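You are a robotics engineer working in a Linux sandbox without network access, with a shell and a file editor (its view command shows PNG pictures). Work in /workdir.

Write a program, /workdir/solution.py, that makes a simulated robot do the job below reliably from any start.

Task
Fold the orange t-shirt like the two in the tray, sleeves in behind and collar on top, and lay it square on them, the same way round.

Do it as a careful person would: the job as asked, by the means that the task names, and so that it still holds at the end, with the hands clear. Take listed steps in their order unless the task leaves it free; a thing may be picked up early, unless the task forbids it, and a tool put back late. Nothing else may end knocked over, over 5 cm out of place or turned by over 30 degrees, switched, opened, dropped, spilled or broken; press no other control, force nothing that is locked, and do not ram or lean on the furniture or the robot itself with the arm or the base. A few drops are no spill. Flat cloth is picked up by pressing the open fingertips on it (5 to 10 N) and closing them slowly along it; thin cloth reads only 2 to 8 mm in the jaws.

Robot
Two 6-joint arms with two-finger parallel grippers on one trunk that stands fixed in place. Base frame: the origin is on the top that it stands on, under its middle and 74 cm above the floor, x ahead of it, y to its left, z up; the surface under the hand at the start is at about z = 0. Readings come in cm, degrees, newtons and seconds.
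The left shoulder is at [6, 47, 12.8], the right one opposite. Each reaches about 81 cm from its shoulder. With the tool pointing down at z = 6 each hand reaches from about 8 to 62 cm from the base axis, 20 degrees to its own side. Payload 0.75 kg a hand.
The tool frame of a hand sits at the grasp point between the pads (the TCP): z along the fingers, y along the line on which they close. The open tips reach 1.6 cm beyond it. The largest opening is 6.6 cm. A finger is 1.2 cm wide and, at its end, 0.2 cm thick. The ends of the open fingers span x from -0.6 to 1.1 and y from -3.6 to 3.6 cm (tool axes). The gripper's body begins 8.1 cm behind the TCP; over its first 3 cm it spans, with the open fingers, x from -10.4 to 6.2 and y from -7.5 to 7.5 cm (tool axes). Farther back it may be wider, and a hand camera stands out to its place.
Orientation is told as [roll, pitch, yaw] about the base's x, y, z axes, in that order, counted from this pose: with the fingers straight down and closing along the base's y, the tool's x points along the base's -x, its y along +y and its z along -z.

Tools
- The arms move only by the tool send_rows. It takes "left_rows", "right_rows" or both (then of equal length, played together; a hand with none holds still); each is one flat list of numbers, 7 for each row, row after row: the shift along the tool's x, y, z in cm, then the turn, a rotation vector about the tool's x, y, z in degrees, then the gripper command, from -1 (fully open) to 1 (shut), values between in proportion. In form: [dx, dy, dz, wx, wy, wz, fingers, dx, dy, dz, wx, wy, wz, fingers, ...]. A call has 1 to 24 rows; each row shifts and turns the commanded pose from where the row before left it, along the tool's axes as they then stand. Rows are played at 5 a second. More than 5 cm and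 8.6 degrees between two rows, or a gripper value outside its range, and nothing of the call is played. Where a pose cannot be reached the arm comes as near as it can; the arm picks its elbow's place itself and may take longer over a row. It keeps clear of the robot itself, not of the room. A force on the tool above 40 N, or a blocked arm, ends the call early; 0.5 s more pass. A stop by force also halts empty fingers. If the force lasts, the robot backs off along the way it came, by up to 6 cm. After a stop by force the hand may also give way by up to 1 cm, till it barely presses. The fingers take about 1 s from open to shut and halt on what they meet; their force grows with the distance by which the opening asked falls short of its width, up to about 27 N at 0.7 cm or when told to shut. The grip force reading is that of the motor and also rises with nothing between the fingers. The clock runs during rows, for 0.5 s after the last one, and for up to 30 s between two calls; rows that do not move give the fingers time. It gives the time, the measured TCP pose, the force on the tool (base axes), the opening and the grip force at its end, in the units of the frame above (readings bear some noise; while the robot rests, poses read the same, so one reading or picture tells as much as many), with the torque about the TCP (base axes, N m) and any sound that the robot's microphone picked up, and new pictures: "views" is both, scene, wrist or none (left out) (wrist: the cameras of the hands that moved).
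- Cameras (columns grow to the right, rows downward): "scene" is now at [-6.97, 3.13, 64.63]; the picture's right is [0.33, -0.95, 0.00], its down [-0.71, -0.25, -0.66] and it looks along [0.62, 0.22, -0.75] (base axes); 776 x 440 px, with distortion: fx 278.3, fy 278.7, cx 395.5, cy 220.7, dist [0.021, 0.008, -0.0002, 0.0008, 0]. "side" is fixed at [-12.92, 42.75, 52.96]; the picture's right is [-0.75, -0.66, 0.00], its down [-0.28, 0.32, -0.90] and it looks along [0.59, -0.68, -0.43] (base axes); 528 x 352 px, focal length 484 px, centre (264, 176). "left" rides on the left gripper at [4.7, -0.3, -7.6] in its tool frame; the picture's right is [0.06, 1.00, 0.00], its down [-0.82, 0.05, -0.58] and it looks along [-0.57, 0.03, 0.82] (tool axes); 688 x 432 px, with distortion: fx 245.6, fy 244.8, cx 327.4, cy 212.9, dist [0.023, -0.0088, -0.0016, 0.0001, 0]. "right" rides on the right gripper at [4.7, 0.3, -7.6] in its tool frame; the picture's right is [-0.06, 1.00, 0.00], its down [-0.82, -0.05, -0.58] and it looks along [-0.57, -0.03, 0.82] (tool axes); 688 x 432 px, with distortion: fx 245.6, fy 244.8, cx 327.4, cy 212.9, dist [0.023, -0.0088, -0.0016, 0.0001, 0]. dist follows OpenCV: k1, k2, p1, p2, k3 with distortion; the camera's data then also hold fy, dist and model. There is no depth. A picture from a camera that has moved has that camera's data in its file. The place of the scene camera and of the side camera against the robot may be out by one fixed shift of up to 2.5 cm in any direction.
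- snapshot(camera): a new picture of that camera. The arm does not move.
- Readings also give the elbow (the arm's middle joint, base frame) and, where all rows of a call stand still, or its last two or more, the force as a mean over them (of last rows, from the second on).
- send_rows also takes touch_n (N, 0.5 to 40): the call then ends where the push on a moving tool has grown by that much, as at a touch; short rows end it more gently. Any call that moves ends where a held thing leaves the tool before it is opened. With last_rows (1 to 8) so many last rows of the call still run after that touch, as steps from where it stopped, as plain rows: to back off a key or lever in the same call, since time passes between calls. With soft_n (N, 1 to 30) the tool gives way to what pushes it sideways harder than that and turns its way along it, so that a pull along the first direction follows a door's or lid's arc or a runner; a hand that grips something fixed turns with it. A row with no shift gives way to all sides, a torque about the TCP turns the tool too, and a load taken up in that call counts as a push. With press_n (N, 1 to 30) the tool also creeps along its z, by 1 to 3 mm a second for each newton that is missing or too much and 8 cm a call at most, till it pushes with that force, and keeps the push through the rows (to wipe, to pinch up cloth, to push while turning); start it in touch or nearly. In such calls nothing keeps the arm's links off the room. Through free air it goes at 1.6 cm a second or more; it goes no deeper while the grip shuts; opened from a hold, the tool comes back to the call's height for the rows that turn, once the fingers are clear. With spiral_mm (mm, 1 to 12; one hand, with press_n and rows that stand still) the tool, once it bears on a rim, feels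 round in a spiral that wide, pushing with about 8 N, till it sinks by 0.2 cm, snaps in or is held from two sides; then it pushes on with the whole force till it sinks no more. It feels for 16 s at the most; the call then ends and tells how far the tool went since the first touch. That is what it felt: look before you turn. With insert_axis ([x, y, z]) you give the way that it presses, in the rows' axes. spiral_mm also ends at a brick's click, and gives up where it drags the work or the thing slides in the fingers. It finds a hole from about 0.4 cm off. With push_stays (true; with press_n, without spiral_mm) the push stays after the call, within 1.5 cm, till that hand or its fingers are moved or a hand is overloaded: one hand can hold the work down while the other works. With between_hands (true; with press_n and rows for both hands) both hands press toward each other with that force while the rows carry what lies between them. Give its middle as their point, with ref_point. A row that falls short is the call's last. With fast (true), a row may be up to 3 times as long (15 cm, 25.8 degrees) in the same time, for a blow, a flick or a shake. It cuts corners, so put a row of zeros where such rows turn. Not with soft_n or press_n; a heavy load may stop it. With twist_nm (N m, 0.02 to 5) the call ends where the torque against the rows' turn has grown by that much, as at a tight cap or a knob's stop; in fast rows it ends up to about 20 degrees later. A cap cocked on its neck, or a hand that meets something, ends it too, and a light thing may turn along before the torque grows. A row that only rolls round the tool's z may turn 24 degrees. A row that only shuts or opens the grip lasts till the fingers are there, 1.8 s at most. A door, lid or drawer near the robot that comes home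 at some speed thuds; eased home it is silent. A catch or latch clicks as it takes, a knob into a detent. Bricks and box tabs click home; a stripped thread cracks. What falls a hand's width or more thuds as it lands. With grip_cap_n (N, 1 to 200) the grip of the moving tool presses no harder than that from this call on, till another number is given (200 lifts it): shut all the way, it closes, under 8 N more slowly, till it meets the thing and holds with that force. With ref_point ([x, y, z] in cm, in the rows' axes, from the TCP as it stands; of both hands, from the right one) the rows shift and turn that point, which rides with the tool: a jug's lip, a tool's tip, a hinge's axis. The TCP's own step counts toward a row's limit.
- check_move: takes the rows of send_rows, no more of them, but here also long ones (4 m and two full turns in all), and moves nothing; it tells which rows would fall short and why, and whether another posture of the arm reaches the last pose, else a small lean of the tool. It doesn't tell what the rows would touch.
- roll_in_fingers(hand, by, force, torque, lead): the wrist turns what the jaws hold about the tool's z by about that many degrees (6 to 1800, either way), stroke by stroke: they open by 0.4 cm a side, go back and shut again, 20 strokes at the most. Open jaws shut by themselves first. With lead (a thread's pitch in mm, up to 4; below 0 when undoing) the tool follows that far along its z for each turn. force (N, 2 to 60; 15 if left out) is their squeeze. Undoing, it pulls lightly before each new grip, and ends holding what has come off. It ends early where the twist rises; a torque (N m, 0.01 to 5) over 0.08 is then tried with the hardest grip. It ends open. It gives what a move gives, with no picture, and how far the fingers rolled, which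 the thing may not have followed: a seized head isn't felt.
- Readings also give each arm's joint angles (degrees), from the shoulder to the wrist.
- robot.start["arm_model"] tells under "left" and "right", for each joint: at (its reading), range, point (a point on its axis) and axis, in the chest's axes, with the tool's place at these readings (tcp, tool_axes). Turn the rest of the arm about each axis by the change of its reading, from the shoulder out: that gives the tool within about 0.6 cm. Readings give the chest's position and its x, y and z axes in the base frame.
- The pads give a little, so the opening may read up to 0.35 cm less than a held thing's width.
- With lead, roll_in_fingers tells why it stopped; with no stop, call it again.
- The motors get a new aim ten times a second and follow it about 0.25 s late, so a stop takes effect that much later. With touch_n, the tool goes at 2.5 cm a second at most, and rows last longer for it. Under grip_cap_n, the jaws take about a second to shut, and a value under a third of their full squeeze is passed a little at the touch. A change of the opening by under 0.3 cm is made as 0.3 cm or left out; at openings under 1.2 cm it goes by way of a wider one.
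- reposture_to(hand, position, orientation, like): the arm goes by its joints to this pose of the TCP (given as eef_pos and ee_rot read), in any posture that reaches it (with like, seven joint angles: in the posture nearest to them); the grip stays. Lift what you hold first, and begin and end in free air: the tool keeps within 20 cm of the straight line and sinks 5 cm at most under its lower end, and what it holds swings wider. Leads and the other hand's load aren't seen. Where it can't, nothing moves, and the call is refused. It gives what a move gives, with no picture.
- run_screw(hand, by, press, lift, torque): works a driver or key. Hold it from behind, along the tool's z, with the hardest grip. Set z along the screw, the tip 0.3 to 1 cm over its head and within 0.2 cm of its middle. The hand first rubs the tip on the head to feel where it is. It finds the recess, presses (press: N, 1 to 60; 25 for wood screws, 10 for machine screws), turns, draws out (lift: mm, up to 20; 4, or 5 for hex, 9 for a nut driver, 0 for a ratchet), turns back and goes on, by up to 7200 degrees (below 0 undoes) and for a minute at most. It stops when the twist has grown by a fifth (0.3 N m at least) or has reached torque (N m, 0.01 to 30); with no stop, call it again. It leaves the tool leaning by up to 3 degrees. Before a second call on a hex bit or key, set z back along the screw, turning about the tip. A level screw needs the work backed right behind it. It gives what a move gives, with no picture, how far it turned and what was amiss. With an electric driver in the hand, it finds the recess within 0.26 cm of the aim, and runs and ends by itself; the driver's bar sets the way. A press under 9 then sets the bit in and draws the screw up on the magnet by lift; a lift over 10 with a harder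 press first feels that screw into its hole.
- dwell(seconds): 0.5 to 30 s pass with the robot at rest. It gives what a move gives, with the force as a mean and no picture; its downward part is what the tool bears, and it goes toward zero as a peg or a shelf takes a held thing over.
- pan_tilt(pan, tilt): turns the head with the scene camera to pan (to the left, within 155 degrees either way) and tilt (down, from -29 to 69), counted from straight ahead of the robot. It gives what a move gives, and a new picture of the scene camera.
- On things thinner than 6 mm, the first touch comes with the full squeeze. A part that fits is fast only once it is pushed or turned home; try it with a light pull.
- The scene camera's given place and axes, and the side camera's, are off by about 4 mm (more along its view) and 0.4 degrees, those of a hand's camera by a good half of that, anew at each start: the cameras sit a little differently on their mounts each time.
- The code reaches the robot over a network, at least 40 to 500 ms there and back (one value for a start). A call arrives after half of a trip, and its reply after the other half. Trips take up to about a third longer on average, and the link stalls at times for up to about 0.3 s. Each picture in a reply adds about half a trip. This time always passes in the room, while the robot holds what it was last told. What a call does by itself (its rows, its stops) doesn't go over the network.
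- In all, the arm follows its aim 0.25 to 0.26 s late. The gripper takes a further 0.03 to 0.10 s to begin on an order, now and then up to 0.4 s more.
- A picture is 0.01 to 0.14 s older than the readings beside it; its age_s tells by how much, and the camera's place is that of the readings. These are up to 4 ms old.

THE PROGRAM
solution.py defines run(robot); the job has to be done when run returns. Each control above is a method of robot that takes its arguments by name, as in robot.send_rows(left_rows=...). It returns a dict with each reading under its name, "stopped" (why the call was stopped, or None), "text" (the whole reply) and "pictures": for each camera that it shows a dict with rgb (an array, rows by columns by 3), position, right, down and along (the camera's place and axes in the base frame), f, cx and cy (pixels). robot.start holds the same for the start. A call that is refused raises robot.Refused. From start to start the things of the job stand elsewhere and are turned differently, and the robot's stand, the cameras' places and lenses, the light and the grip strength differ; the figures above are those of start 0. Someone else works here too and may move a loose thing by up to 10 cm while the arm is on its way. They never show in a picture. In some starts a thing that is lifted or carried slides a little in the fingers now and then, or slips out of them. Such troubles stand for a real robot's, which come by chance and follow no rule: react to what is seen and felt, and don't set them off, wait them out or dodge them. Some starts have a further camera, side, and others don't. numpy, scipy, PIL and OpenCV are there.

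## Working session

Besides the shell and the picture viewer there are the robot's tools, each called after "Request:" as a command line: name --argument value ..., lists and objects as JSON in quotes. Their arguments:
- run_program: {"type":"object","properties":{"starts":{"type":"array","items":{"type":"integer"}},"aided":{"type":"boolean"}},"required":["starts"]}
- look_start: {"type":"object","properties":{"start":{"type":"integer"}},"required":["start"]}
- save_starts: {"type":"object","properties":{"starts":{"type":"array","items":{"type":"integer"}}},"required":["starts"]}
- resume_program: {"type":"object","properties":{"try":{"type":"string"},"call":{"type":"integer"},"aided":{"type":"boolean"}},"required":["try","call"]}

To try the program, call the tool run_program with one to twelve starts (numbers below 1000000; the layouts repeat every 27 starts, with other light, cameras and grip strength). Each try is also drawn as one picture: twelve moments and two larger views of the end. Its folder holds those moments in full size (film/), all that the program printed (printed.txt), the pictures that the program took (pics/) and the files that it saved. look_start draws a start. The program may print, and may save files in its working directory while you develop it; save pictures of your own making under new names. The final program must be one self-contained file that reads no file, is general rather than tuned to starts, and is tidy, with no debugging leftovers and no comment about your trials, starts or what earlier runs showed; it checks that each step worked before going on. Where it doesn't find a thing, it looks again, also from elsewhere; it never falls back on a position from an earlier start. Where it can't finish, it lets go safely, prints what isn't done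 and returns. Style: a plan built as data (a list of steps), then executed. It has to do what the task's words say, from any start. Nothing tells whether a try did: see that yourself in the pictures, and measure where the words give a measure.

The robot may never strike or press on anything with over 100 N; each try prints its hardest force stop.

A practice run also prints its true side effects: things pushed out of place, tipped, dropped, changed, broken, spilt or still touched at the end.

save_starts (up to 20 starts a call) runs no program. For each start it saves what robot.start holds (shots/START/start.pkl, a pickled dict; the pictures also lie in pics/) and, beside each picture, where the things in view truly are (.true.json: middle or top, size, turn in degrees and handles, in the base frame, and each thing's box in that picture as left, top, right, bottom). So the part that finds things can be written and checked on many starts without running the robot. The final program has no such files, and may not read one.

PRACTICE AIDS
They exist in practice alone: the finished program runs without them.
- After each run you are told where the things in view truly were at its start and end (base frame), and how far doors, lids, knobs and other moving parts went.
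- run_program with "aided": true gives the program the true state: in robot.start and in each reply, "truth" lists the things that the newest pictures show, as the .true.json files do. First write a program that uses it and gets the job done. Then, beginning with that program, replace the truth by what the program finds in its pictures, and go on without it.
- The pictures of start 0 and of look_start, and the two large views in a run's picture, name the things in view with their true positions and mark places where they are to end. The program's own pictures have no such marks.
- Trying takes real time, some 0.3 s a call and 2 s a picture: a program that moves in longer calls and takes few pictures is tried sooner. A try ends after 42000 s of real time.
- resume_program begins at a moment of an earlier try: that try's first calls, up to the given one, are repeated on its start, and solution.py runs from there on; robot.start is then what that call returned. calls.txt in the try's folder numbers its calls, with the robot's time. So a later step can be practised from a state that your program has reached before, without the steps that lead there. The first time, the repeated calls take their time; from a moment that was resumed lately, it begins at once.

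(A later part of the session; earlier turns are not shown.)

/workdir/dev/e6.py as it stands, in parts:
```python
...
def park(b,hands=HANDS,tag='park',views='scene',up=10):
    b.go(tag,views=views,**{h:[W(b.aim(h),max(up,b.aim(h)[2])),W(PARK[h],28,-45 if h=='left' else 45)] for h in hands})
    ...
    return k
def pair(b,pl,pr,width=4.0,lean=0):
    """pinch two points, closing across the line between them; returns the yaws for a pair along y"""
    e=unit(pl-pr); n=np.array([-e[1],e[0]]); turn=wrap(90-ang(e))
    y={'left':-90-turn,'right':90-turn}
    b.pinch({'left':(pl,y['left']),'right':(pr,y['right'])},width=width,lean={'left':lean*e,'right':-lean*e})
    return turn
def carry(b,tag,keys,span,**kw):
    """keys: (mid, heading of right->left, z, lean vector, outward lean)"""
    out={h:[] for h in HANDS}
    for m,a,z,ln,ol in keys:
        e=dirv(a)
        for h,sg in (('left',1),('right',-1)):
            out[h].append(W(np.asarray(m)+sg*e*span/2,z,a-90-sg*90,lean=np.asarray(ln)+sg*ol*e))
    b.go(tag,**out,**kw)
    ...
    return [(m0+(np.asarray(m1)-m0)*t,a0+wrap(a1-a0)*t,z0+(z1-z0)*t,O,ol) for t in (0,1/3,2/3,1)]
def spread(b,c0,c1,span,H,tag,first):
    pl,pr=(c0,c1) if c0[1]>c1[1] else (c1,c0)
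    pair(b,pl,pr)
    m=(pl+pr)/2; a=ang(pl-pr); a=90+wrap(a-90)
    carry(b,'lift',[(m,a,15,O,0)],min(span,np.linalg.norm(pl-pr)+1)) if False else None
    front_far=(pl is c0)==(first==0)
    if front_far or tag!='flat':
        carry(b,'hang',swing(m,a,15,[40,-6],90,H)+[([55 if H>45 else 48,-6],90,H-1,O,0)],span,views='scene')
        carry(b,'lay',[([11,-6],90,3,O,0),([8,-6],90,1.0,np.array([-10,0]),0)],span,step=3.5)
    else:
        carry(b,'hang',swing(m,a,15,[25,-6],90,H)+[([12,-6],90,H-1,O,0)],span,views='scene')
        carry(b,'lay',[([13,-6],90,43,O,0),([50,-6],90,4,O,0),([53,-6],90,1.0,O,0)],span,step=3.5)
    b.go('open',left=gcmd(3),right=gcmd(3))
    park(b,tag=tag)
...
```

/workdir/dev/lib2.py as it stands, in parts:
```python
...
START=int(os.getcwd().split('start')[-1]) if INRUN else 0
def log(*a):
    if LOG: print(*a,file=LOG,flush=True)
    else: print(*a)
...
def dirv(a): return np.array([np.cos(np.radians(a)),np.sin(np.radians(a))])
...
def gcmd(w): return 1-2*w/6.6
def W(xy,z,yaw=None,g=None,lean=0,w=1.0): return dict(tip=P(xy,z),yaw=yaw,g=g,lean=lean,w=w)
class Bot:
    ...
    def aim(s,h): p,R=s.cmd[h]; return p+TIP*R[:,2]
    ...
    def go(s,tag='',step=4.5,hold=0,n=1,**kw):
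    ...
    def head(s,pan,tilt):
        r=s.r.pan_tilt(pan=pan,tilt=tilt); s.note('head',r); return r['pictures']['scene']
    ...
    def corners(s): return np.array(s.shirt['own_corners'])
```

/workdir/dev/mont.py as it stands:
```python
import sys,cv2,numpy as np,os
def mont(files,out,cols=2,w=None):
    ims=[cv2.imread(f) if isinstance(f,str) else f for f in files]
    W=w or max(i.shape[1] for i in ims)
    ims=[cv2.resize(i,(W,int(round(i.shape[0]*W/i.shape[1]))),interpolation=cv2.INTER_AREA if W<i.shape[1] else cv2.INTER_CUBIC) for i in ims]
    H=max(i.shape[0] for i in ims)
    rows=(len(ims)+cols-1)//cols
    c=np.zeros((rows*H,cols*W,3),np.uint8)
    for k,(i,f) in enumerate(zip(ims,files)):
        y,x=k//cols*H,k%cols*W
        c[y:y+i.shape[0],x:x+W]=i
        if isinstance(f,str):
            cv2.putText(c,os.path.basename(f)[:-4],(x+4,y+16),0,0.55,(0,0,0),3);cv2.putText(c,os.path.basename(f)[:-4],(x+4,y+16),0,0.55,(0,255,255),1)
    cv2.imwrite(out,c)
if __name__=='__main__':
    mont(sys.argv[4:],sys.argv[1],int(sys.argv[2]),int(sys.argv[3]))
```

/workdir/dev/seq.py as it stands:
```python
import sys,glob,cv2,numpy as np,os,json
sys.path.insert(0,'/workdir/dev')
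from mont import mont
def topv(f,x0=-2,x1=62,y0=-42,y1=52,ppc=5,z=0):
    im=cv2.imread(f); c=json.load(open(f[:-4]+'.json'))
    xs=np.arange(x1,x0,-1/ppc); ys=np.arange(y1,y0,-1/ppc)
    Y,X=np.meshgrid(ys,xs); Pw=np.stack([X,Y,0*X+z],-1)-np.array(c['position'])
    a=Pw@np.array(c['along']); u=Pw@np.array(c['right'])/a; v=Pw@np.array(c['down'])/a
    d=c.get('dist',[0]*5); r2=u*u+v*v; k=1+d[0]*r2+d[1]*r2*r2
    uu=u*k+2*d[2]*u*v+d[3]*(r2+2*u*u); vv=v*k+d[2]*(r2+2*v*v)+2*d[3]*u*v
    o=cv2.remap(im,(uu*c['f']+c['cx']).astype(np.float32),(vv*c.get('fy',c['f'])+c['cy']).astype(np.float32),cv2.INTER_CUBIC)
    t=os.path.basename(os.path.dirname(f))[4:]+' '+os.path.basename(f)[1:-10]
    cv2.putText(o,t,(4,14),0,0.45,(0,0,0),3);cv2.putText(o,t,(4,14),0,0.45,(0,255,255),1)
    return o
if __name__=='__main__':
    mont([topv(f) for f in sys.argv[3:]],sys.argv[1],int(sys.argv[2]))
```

View /workdir/tmp/m.png

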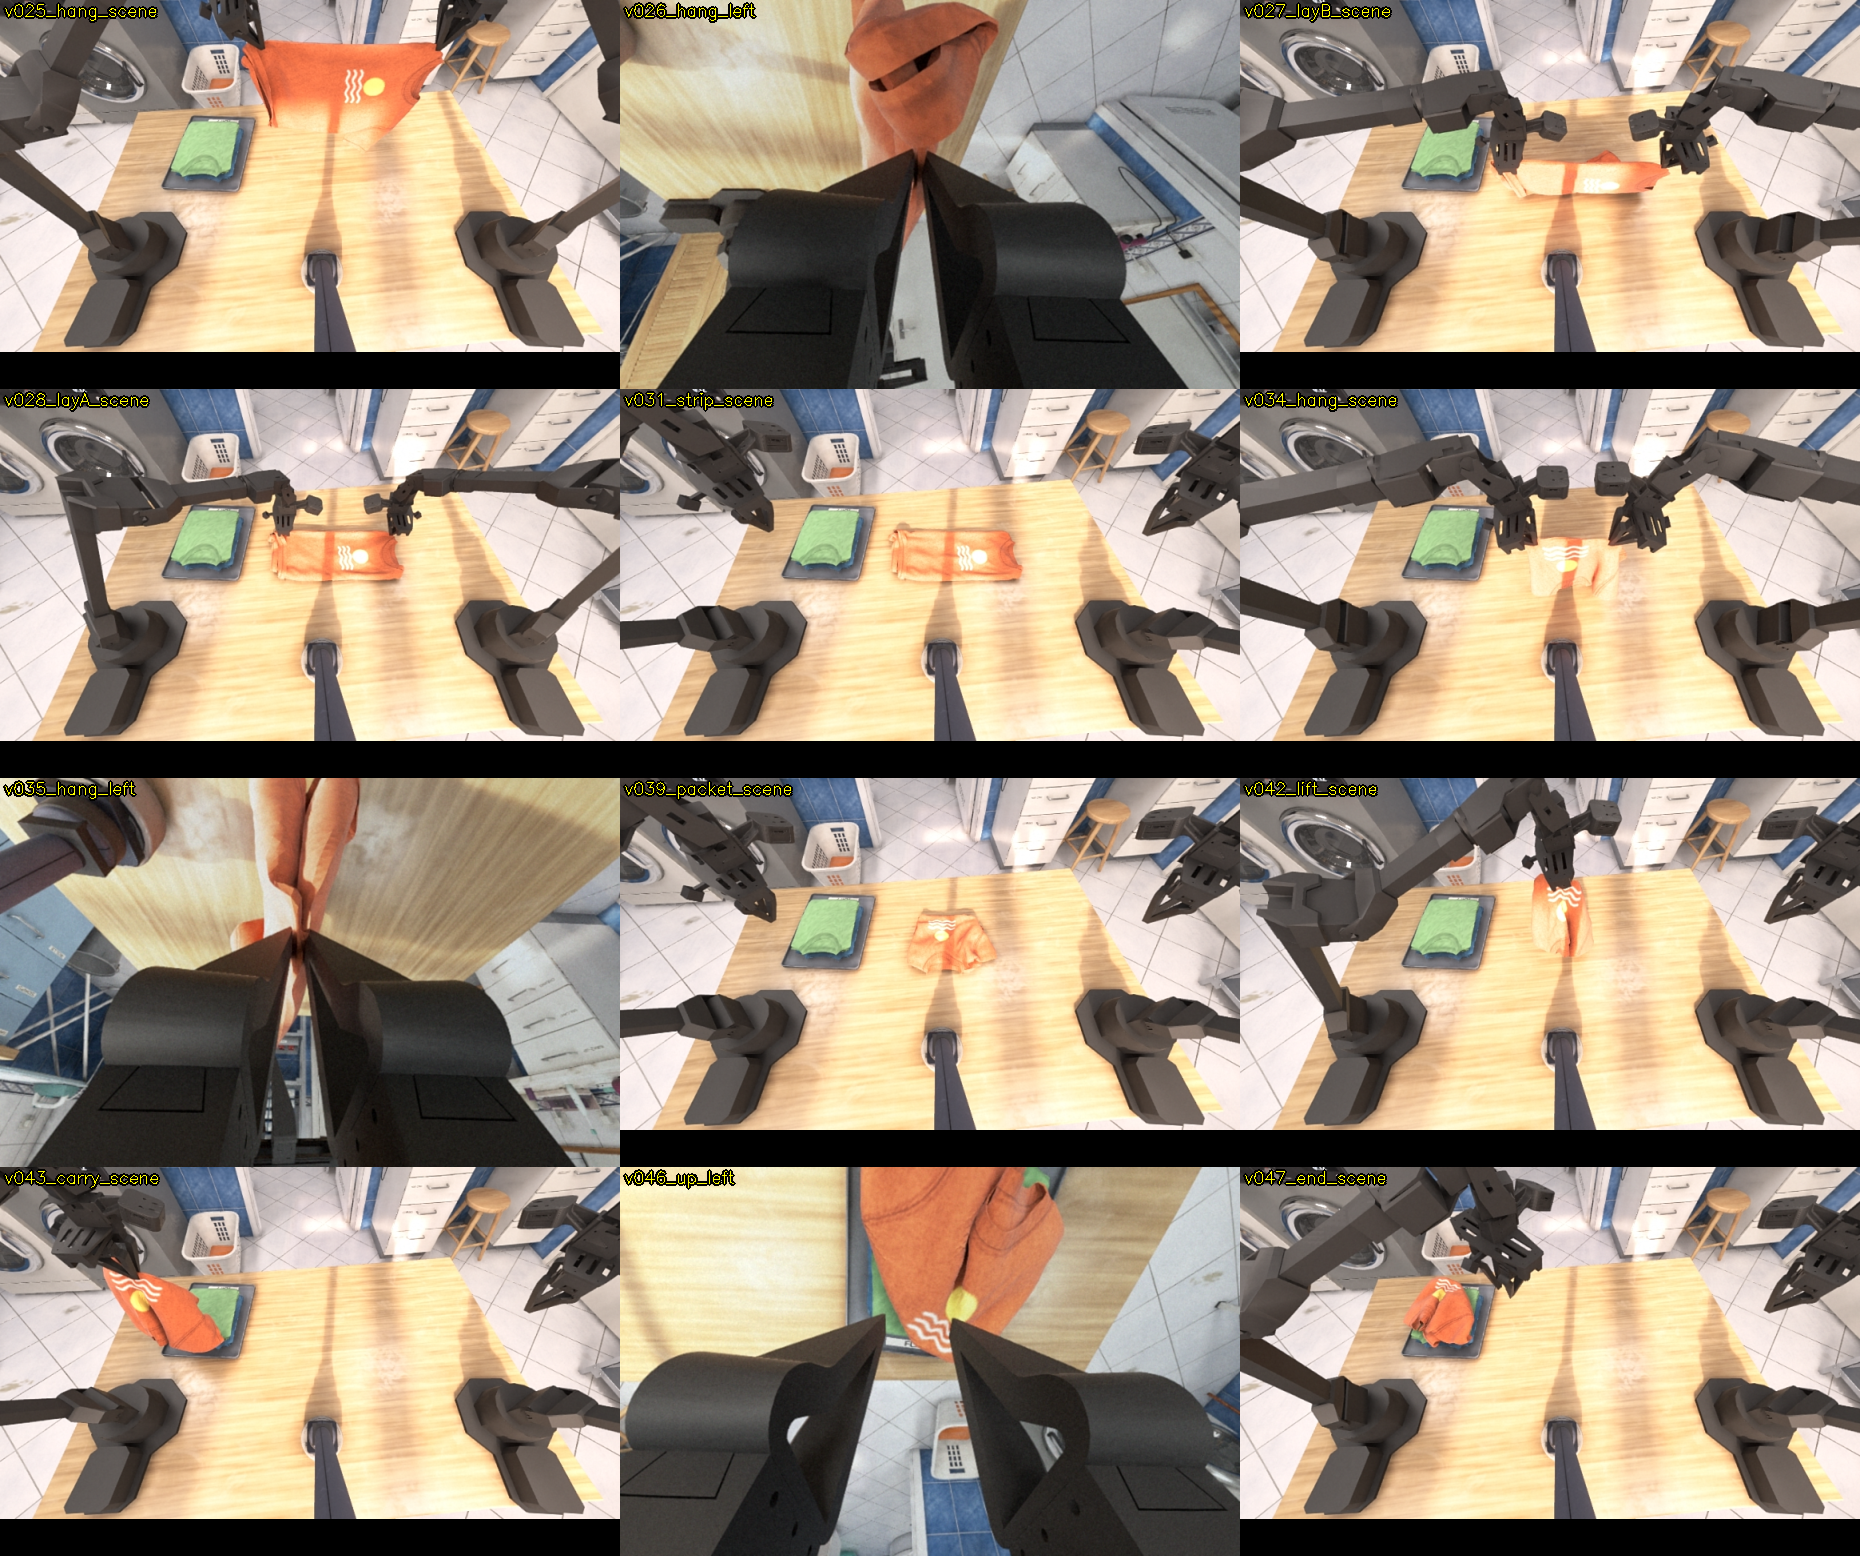

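```bash
cd /workdir; python - <<'E'
import sys,glob; sys.path.insert(0,'dev')
import cv2,numpy as np
from mont import mont
from seq import topv
fs=['runs/011_start19/v022_flat_scene.png','runs/011_start19/v031_strip_scene.png','runs/011_start19/v039_packet_scene.png','runs/011_start1/v022_flat_scene.png','runs/011_start1/v031_strip_scene.png','runs/011_start1/v039_packet_scene.png']
mont([topv(f,5,58,-35,22,10) for f in fs],'tmp/m.png',3)
E
grep -A3 -E "\[(flat|layB|layA|strip|packet)\]" runs/011_start19/log.txt | cut -c1-170; ls runs/011_start19/film
```

```text
22 [flat] t=64.2 wall=949  
    l [19.8 32.7 27.7] [0.2, 0.6, -45.2] cmd [20. 33. 28.] F [0.5, -1.4, -3.7] w 3.04
    r [ 19.8 -38.2  27.6] [0.0, -0.3, 45.6] cmd [ 20. -38.  28.] F [-1.4, -1.2, -5.1] w 2.96
      truth [[10.0, 9.5, 1.3], [9.2, -20.4, 1.7], [34.9, -24.1, 0.1], [36.5, 8.5, 0.1]] neck [45.9, -11.6, 0.2] open 0.8 top 3.5
--
27 [layB] t=77.1 wall=1110  
    l [20.8 11.  17.4] [0.4, 0.4, -89.9] cmd [20.5 11.2 17.5] F [2.7, -6.3, 2.9] w 0.31
    r [ 20.8 -23.2  17.4] [0.0, 0.1, 90.6] cmd [ 20.5 -23.2  17.5] F [3.9, 7.5, 2.4] w 0.26
      truth [[23.4, 16.2, 15.6], [27.5, 14.7, 0.2], [36.8, -17.0, 0.2], [22.6, -14.2, 5.1]] neck [20.7, -24.9, 9.7] open 0.34 top 19.0
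28 [layA] t=79.7 wall=1142  
    l [38.7 11.1  2.2] [-0.1, 0.1, -89.9] cmd [39.  11.2  1.8] F [-6.4, 6.4, 0.4] w 0.31
    r [ 38.8 -23.2   2.2] [0.1, -0.1, 90.5] cmd [ 39.  -23.2   1.8] F [-6.1, -3.2, 1.2] w 0.26
      truth [[39.6, 16.2, 1.4], [29.1, 14.7, 0.2], [37.0, -17.1, 0.1], [29.3, -13.9, 0.5]] neck [31.5, -24.6, 0.2] open 0.48 top 4.3
--
31 [strip] t=85.2 wall=1175  
    l [20.2 32.7 28.1] [-0.1, -0.3, -45.4] cmd [20. 33. 28.] F [4.5, -4.5, 4.6] w 2.21
    r [ 20.2 -38.2  27.5] [0.3, 0.0, 45.8] cmd [ 20. -38.  28.] F [-0.4, 0.5, -3.8] w 2.16
      truth [[40.2, 16.1, 1.0], [29.1, 14.7, 0.2], [37.1, -16.8, 0.1], [29.3, -13.7, 0.5]] neck [31.5, -24.1, 0.2] open 0.49 top 4.1
--
39 [packet] t=110.1 wall=1352  
    l [20.2 32.6 27.8] [0.2, -0.2, -45.6] cmd [20. 33. 28.] F [3.5, -4.3, 4.0] w 2.5
    r [ 20.2 -37.9  28.1] [0.1, -0.7, 45.9] cmd [ 20. -38.  28.] F [3.8, 3.5, 3.7] w 2.52
      truth [[26.4, -10.8, 0.2], [24.9, 6.7, 0.4], [24.8, -1.6, 1.1], [27.9, -13.8, 0.1]] neck [22.6, -0.8, 0.7] open 0.34 top 4.2
00_0s.png
01_10s.png
02_29s.png
03_41s.png
04_50s.png
05_64s.png
06_74s.png
07_85s.png
08_101s.png
09_110s.png
10_130s.png
11_132s.png
```

View /workdir/tmp/m.png

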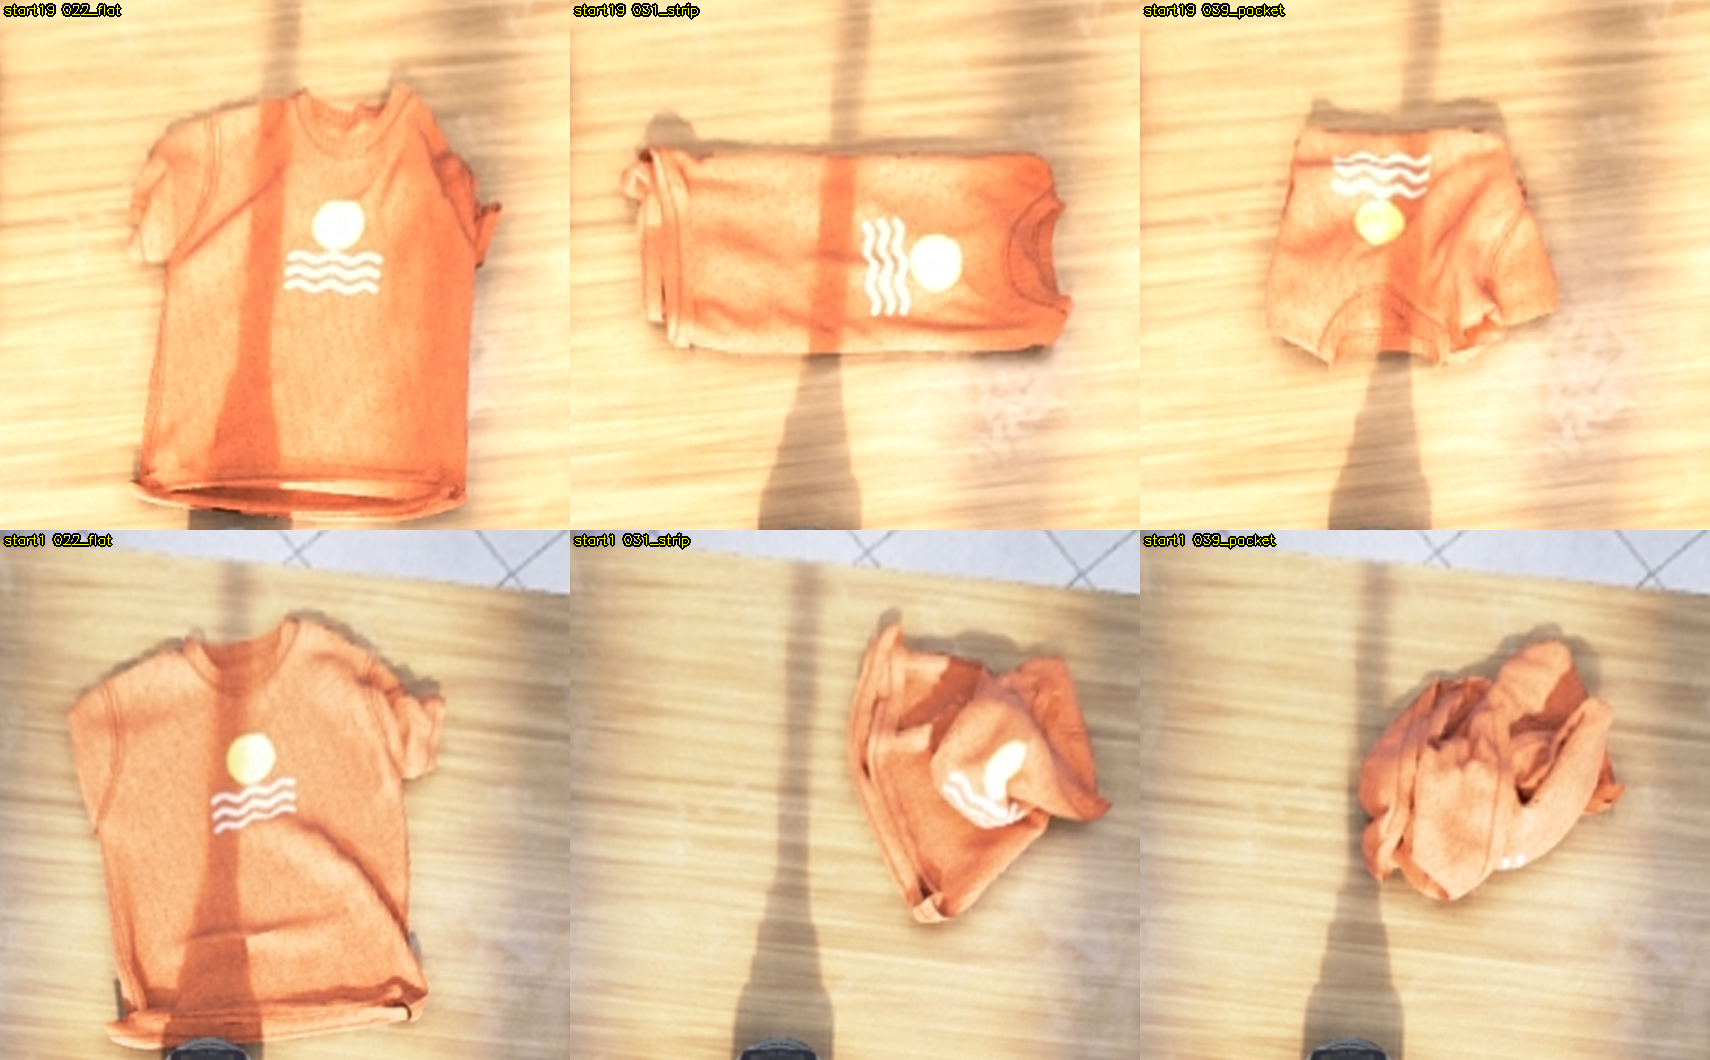

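```bash
cd /workdir; cat > dev/e7.py <<'E'
def wrap(a): return (a+180)%360-180
def show(b):
    for k in ('ironing tray','folded green t-shirt','folded blue t-shirt'): log('      ',k,b.truth[k]['centre'],b.truth[k]['yaw'])
def run(robot):
    b=Bot(robot); b.head(20,60); V=VARIANTS[START]; log(V, b.truth['ironing tray'])
    t=b.truth['ironing tray']; c=np.array(t['centre'][:2]); a=dirv(t['yaw']-90); l=dirv(t['yaw'])
    p=c-11.6*l; yaw=t['yaw']-90; ln=-V['lean']*l
    b.go('look',left=W(p-1*l,9,yaw,gcmd(V['w']),lean=ln),right=W([22,-38],28,45),views='wrist',hold=2)
    b.go('down',left=[W(p,3,lean=ln),W(p,V['z'],lean=ln)],step=2,views='both')
    b.go('shut',left=1,views='wrist'); show(b)
    q=p+np.array(V['d'])
    b.go('pull',left=W(q,V['z'],yaw+V['turn'],lean=ln),step=2,views='scene'); show(b)
    if V['back']=='grip':
        b.go('back',left=W(p,V['z'],yaw,lean=ln),step=2,views='scene'); show(b)
        b.go('open',left=gcmd(V['w']))
    else:
        b.go('open',left=gcmd(V['w']))
        t=b.truth['ironing tray']; c2=np.array(t['centre'][:2]); l2=dirv(t['yaw'])
        b.go('round',left=[W(q,7,lean=ln),W(c2-14*l2,7,t['yaw']-180,-1,lean=-25*l2),W(c2-14*l2,0.8,lean=-25*l2)])
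        b.go('push',left=[W(c2-12.5*l2,0.8,lean=-25*l2),W(c-12.3*l,0.8,yaw-90,lean=-25*l)],step=2,views='scene'); show(b)
    b.go('up',left=W(b.aim('left')[:2]-l,12,lean=ln),views='scene'); show(b)
VARIANTS={12:dict(lean=15,w=2.4,z=0.7,d=(0,-14),turn=0,back='grip'),
19:dict(lean=0,w=2.4,z=0.7,d=(0,-14),turn=0,back='push'),
34:dict(lean=10,w=3,z=0.5,d=(-3,-18),turn=-15,back='grip'),
36:dict(lean=15,w=2.0,z=0.9,d=(-3,-18),turn=12,back='push')}
E
cat dev/lib2.py dev/e7.py > solution.py
```

```text
(no output)
```

Request:
run_program --starts '[12,19,34,36]' --aided true

```text
start 12: the program ran to its end; ended at 16 s after 8 calls; force stops 0; side effects: none; picture: runs/012_start12/film.png
truly, at the start (base frame, cm): orange t-shirt middle [37.8, -5.2, 3.4], its own corners (two of the hem, then the upper outer ends) [[41.3, -1.5, 0.1], [38.7, -7.7, 0.1], [37.2, -14.6, 0.1], [36.9, 2.7, 0.1]], the middle of its top edge [37.9, -8.5, 6.2], 18% lying open; folded green t-shirt middle [30.9, 37.5, 3.5], turned 89.0 degrees; folded blue t-shirt middle [29.9, 37.6, 1.4], turned 87.0 degrees; ironing tray middle [31.6, 37.0, 0.7], turned 88.0 degrees
truly, at the end (base frame, cm): orange t-shirt middle [37.8, -5.2, 3.4], its own corners (two of the hem, then the upper outer ends) [[41.3, -1.5, 0.1], [38.7, -7.7, 0.1], [37.2, -14.6, 0.1], [36.9, 2.7, 0.1]], the middle of its top edge [37.9, -8.5, 6.2], 18% lying open; folded green t-shirt middle [31.0, 39.0, 3.5], turned 89.0 degrees; folded blue t-shirt middle [30.0, 39.1, 1.4], turned 86.0 degrees; ironing tray middle [31.6, 38.5, 0.7], turned 88.0 degrees

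start 19: the program ran to its end; ended at 19 s after 9 calls; force stops 0; side effects: none; picture: runs/012_start19/film.png
truly, at the start (base frame, cm): orange t-shirt middle [32.4, -3.8, 3.4], its own corners (two of the hem, then the upper outer ends) [[33.3, 1.2, 0.1], [34.5, -5.4, 0.1], [37.0, -12.0, 0.1], [27.3, 2.3, 0.1]], the middle of its top edge [34.2, -6.6, 6.2], 18% lying open; folded green t-shirt middle [37.4, 36.4, 3.5], turned 89.0 degrees; folded blue t-shirt middle [36.3, 36.7, 1.4], turned 86.0 degrees; ironing tray middle [38.0, 35.9, 0.7], turned 88.0 degrees
truly, at the end (base frame, cm): orange t-shirt middle [32.3, -3.5, 3.2], its own corners (two of the hem, then the upper outer ends) [[33.3, 1.2, 0.1], [34.5, -5.4, 0.1], [37.2, -11.9, 0.1], [27.3, 2.3, 0.1]], the middle of its top edge [34.5, -6.2, 5.8], 18% lying open; folded green t-shirt middle [36.0, 36.5, 3.5], turned 92.0 degrees; folded blue t-shirt middle [35.0, 36.4, 1.4], turned 90.0 degrees; ironing tray middle [36.7, 36.1, 0.7], turned 91.0 degrees

start 34: the program ran to its end; ended at 17 s after 8 calls; force stops 0; side effects: none; picture: runs/012_start34/film.png
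truly, at the start (base frame, cm): orange t-shirt middle [31.3, 2.3, 3.4], its own corners (two of the hem, then the upper outer ends) [[33.1, 7.0, 0.1], [33.0, 0.4, 0.1], [34.3, -6.6, 0.1], [27.5, 9.3, 0.1]], the middle of its top edge [32.6, -0.8, 6.2], 18% lying open; folded green t-shirt middle [36.1, 44.7, 3.5], turned 100.0 degrees; folded blue t-shirt middle [35.0, 43.5, 1.4], turned 97.0 degrees; ironing tray middle [36.8, 44.4, 0.7], turned 98.0 degrees
truly, at the end (base frame, cm): orange t-shirt middle [31.3, 2.3, 3.4], its own corners (two of the hem, then the upper outer ends) [[33.1, 7.0, 0.1], [33.0, 0.4, 0.1], [34.3, -6.6, 0.1], [27.5, 9.3, 0.1]], the middle of its top edge [32.6, -0.8, 6.2], 18% lying open; folded green t-shirt middle [35.9, 43.9, 3.5], turned 101.0 degrees; folded blue t-shirt middle [34.8, 42.7, 1.4], turned 99.0 degrees; ironing tray middle [36.6, 43.6, 0.7], turned 100.0 degrees

start 36: the program ran to its end; ended at 17 s after 9 calls; force stops 0; side effects: none; picture: runs/012_start36/film.png
truly, at the start (base frame, cm): orange t-shirt middle [39.3, -2.4, 3.4], its own corners (two of the hem, then the upper outer ends) [[41.2, 2.3, 0.1], [41.0, -4.3, 0.1], [42.1, -11.4, 0.1], [35.7, 4.7, 0.1]], the middle of its top edge [40.5, -5.4, 6.2], 18% lying open; folded green t-shirt middle [34.8, 41.9, 3.5], turned 78.0 degrees; folded blue t-shirt middle [33.8, 41.8, 1.4], turned 75.0 degrees; ironing tray middle [35.3, 41.3, 0.7], turned 77.0 degrees
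truly, at the end (base frame, cm): orange t-shirt middle [39.3, -2.4, 3.4], its own corners (two of the hem, then the upper outer ends) [[41.2, 2.3, 0.1], [41.0, -4.3, 0.1], [42.1, -11.4, 0.1], [35.7, 4.7, 0.1]], the middle of its top edge [40.5, -5.4, 6.2], 18% lying open; folded green t-shirt middle [34.9, 42.7, 3.5], turned 78.0 degrees; folded blue t-shirt middle [34.0, 42.6, 1.4], turned 76.0 degrees; ironing tray middle [35.5, 42.1, 0.7], turned 77.0 degrees
```

```bash
cd /workdir; for s in 12 34 36 19; do echo == $s; grep -E "^[0-9]|^    l |ironing tray \[" runs/012_start$s/log.txt | sed -n 3,40p | grep -A2 -E "shut|pull|back|push" | cut -c1-130; done; python dev/mont.py tmp/m.png 3 600 runs/012_start34/v002_look_left.png runs/012_start34/v004_shut_left.png runs/012_start34/v005_pull_scene.png runs/012_start12/v002_look_left.png runs/012_start12/v004_shut_left.png runs/012_start12/v005_pull_scene.png
```

```text
== 12
4 [shut] t=8.1 wall=8  
    l [31.4 25.   1.4] [15.0, -0.8, -2.2] cmd [31.2 25.4  0.7] F [1.4, -0.6, 3.2] w 0.0
       ironing tray [31.6, 37.0, 0.7] 88.0
5 [pull] t=10.3 wall=10  
    l [31.3 11.6  1.1] [15.5, -0.4, -2.2] cmd [31.2 11.4  0.7] F [-5.0, 7.8, -0.3] w 0.0
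       ironing tray [31.6, 37.0, 0.7] 88.0
6 [back] t=12.6 wall=12  
    l [31.  25.1  0.2] [16.3, 0.6, -1.9] cmd [31.2 25.4  0.7] F [5.7, -6.1, -2.7] w 0.0
       ironing tray [31.6, 37.0, 0.7] 88.0
== 34
4 [shut] t=7.5 wall=8  
    l [38.6 32.7  1.2] [9.2, -0.4, 7.4] cmd [38.4 32.9  0.5] F [0.6, -0.4, 2.8] w 0.27
       ironing tray [36.8, 44.2, 0.7] 99.0
5 [pull] t=10.2 wall=12  
    l [36.  15.3  1.3] [9.7, 0.8, -6.6] cmd [35.4 14.9  0.5] F [-5.1, 10.1, 5.8] w 0.26
       ironing tray [36.8, 27.0, 0.7] 86.0
6 [back] t=13.0 wall=16  
    l [38.8 32.1  1.2] [9.0, -0.6, 7.8] cmd [38.4 32.9  0.5] F [5.0, -8.8, 12.3] w 0.26
       ironing tray [36.6, 43.6, 0.7] 100.0
== 36
4 [shut] t=6.8 wall=7  
    l [32.8 29.7  1.4] [13.3, -0.8, -13.1] cmd [32.7 30.   0.9] F [-1.6, 0.1, 3.0] w 0.0
       ironing tray [35.4, 41.6, 0.7] 77.0
5 [pull] t=9.5 wall=10  
    l [29.8 12.2  1.3] [13.7, -4.2, -1.2] cmd [29.7 12.   0.9] F [-3.5, 7.1, 0.5] w 0.0
       ironing tray [35.4, 41.6, 0.7] 77.0
--
8 [push] t=15.8 wall=15  
    l [32.4 29.2  0.6] [-0.3, 25.9, -103.1] cmd [32.5 29.3  0.8] F [2.9, -5.4, -0.8] w 6.6
       ironing tray [35.5, 42.1, 0.7] 77.0
== 19
4 [shut] t=8.0 wall=8  
    l [37.7 24.   1.3] [-0.8, -0.4, -3.1] cmd [37.6 24.3  0.7] F [0.6, -0.7, 4.6] w 0.31
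       ironing tray [38.0, 35.9, 0.7] 88.0
5 [pull] t=10.2 wall=12  
    l [37.8 10.4  1.4] [-0.7, -0.2, -2.3] cmd [37.6 10.3  0.7] F [-6.9, 9.0, 3.2] w 0.26
       ironing tray [37.4, 22.2, 0.7] 91.0
--
8 [push] t=17.5 wall=31  
    l [37.5 23.3 -0. ] [-1.0, 26.7, -92.4] cmd [37.6 23.6  0.8] F [6.7, -7.9, -1.0] w 6.6
       ironing tray [36.7, 36.0, 0.7] 91.0
```

View /workdir/tmp/m.png

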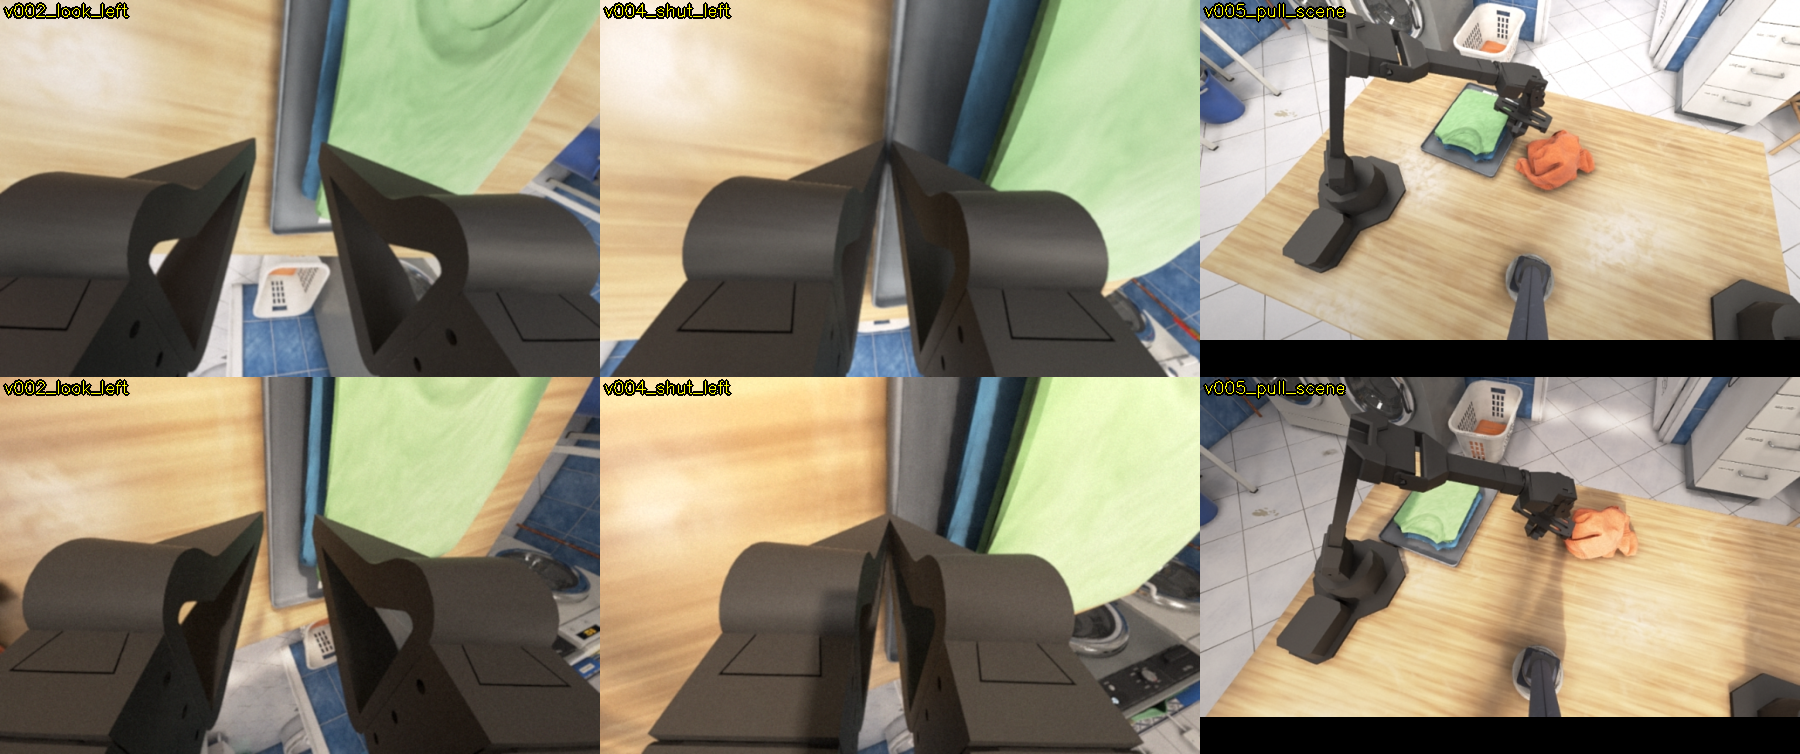

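```bash
cd /workdir; python - <<'E'
import sys,glob,pickle; sys.path.insert(0,'dev')
import cv2,numpy as np
from mont import mont
from seq import topv
ims=[]
for r,k,t in (('011_start34',22,'mid'),('011_start27',22,'mid'),('011_start27',16,'diag')):
    f=f'runs/{r}/v{k:03d}_{t}_scene.png'; ppc=11; im=topv(f,2,57,-34,22,ppc)
    rec=pickle.load(open(f'runs/{r}/rec.pkl','rb')); tr=[x for x in rec[k-1][2]['truth'] if 'orange' in x['name']][0]
    print(r,tr['own_corners'],tr['neck'],{k:v for k,v in tr.items() if k in('size','lies_open')})
    for p in tr['own_corners']+[tr['neck']]: cv2.circle(im,(int((22-p[1])*ppc),int((57-p[0])*ppc)),4,(255,0,0),1)
    for x in range(5,57,10):
        for y in range(-30,22,10): cv2.drawMarker(im,(int((22-y)*ppc),int((57-x)*ppc)),(0,0,0),0,6)
    ims.append(im)
mont(ims,'tmp/m.png',3)
E
```

```text
011_start34 [[9.1, 10.5, 1.8], [31.6, 15.7, 0.2], [43.3, -10.4, 0.1], [9.3, -21.8, 1.9]] [32.7, -25.2, 0.2] {'lies_open': 0.86}
011_start27 [[6.1, 10.5, 2.4], [25.7, 13.3, 0.2], [45.6, -7.0, 0.1], [9.4, -23.2, 1.6]] [31.3, -24.1, 0.2] {'lies_open': 0.78}
011_start27 [[14.5, 18.9, 0.7], [35.8, -2.3, 1.8], [15.3, -32.3, 2.5], [42.2, 2.9, 0.1]] [35.8, -20.7, 0.2] {'lies_open': 0.62}
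```

View /workdir/tmp/m.png

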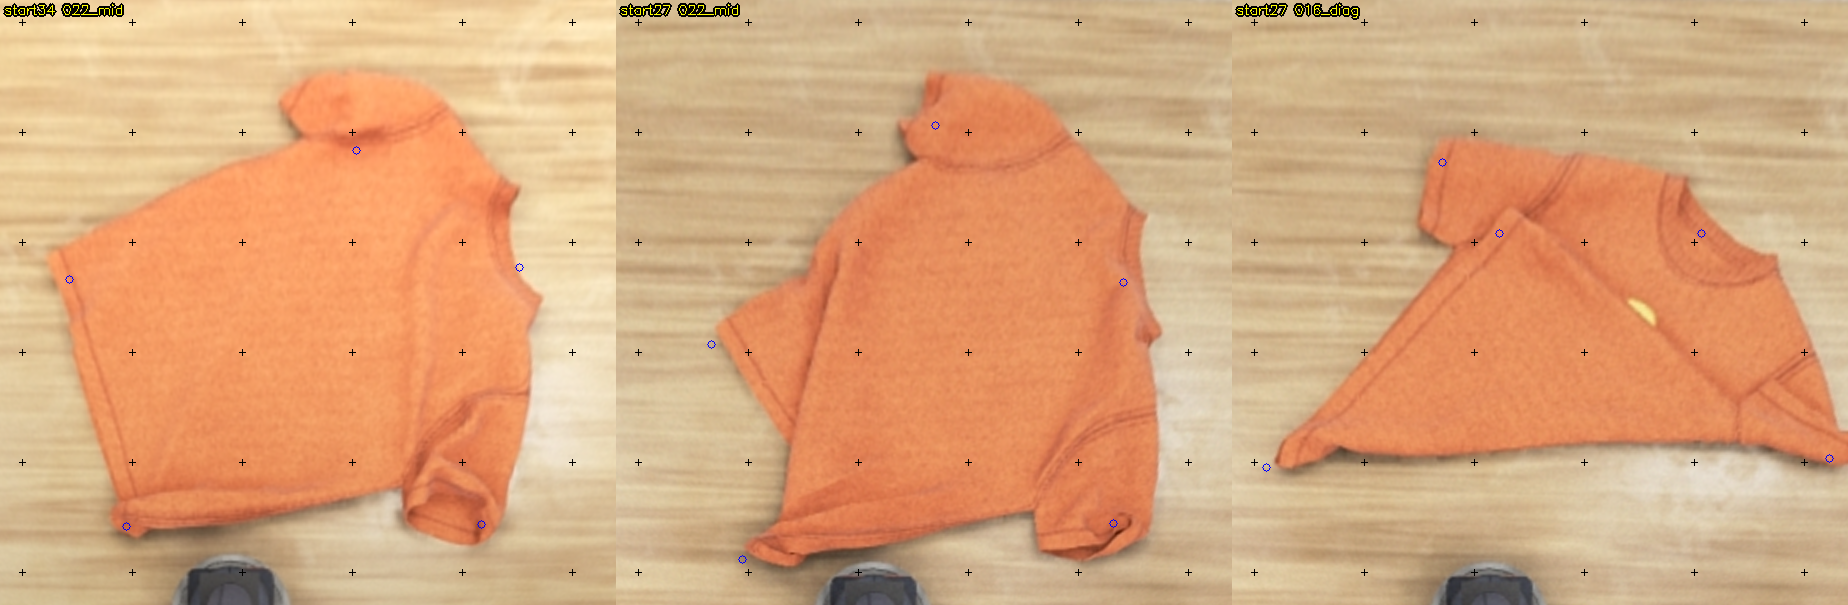

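```bash
cd /workdir; sed -n 1,5p dev/e6.py > dev/common.py; python - <<'E'
s=open('/workdir/dev/e6.py').read()
i=s.index('def pair'); j=s.index('def spread')
open('/workdir/dev/common.py','a').write(s[i:j])
E
cat > dev/e8.py <<'E'
def tray_move(b,c1,yaw1,side=-1):
    t=b.truth['ironing tray']; c0=np.array(t['centre'][:2]); y0=t['yaw']; l=dirv(y0)
    p=c0+side*11.6*l; yaw=y0-90
    b.go('rim',left=[W(b.aim('left'),max(12,b.aim('left')[2])),W(p,10,yaw,gcmd(2.6)),W(p,3),W(p,-0.1)])
    b.go('shut',left=1)
    path=[W(c0+(np.asarray(c1)-c0)*s+side*11.6*dirv(y0+(yaw1-y0)*s),0.3,yaw+(yaw1-y0)*s) for s in np.arange(1,7)/6]
    b.go('tray',left=path,step=2.5)
    b.go('open',left=gcmd(2.4))
    b.go('up',left=W(b.aim('left'),12))
    log(b.truth['ironing tray'],b.truth['folded green t-shirt'])
def run(robot):
    b=Bot(robot)
    c=b.corners()[:,:2]; hem=c[:2].mean(0); v=np.array([-1.,0.03]); u=np.array([0.03,1.])
    m=hem-18.5*v
    pair(b,m+13.3*u,m-13.3*u,width=4)
    span=27
    carry(b,'hang',[(m,90,10,O,0),([42,-17],90,25,O,0)],span,views='scene')
    tl=np.array([-35.,0])
    carry(b,'lay',[([40,-17],90,21,O,0),([20,-17],90,1.8,tl,0)],span,step=3.0)
    b.go('open',left=gcmd(2.2),right=gcmd(2.2))
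    carry(b,'out',[([17,-17],90,3,tl,0),([17,-17],90,10,tl,0)],span)
    park(b,tag='half')
    tray_move(b,[31,23],0)
    park(b,tag='tray')
E
cat dev/lib2.py dev/common.py dev/e8.py > solution.py; cat runs/011_start19/calls.txt | sed -n 20,24p | cut -c1-120
```

```text
20 60.2 s send_rows
21 61.5 s send_rows
22 64.2 s send_rows
23 69.0 s send_rows
24 70.3 s send_rows
```

Request:
resume_program --try "runs/011_start19" --call 22 --aided true

```text
start 19: the program ran to its end; ended at 97 s after 13 calls; force stops 0; side effects: wash tray was pushed out of place; picture: runs/013_start19/film.png
truly, at the start (base frame, cm): orange t-shirt middle [32.4, -3.8, 3.4], its own corners (two of the hem, then the upper outer ends) [[33.3, 1.2, 0.1], [34.5, -5.4, 0.1], [37.0, -12.0, 0.1], [27.3, 2.3, 0.1]], the middle of its top edge [34.2, -6.6, 6.2], 18% lying open; folded green t-shirt middle [37.4, 36.4, 3.5], turned 89.0 degrees; folded blue t-shirt middle [36.3, 36.7, 1.4], turned 86.0 degrees; ironing tray middle [38.0, 35.9, 0.7], turned 88.0 degrees
truly, at the end (base frame, cm): orange t-shirt middle [33.8, -27.5, 2.0], its own corners (two of the hem, then the upper outer ends) [[20.8, -29.0, 1.6], [34.0, -34.1, 0.3], [31.5, -34.7, 0.2], [45.2, -11.0, 0.7]], the middle of its top edge [43.1, -31.5, 1.9], 35% lying open; folded green t-shirt middle [31.5, 28.9, 3.5], turned 22.0 degrees; folded blue t-shirt middle [30.2, 29.7, 1.4], turned 19.0 degrees; ironing tray middle [31.3, 28.1, 0.7], turned 21.0 degrees
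```

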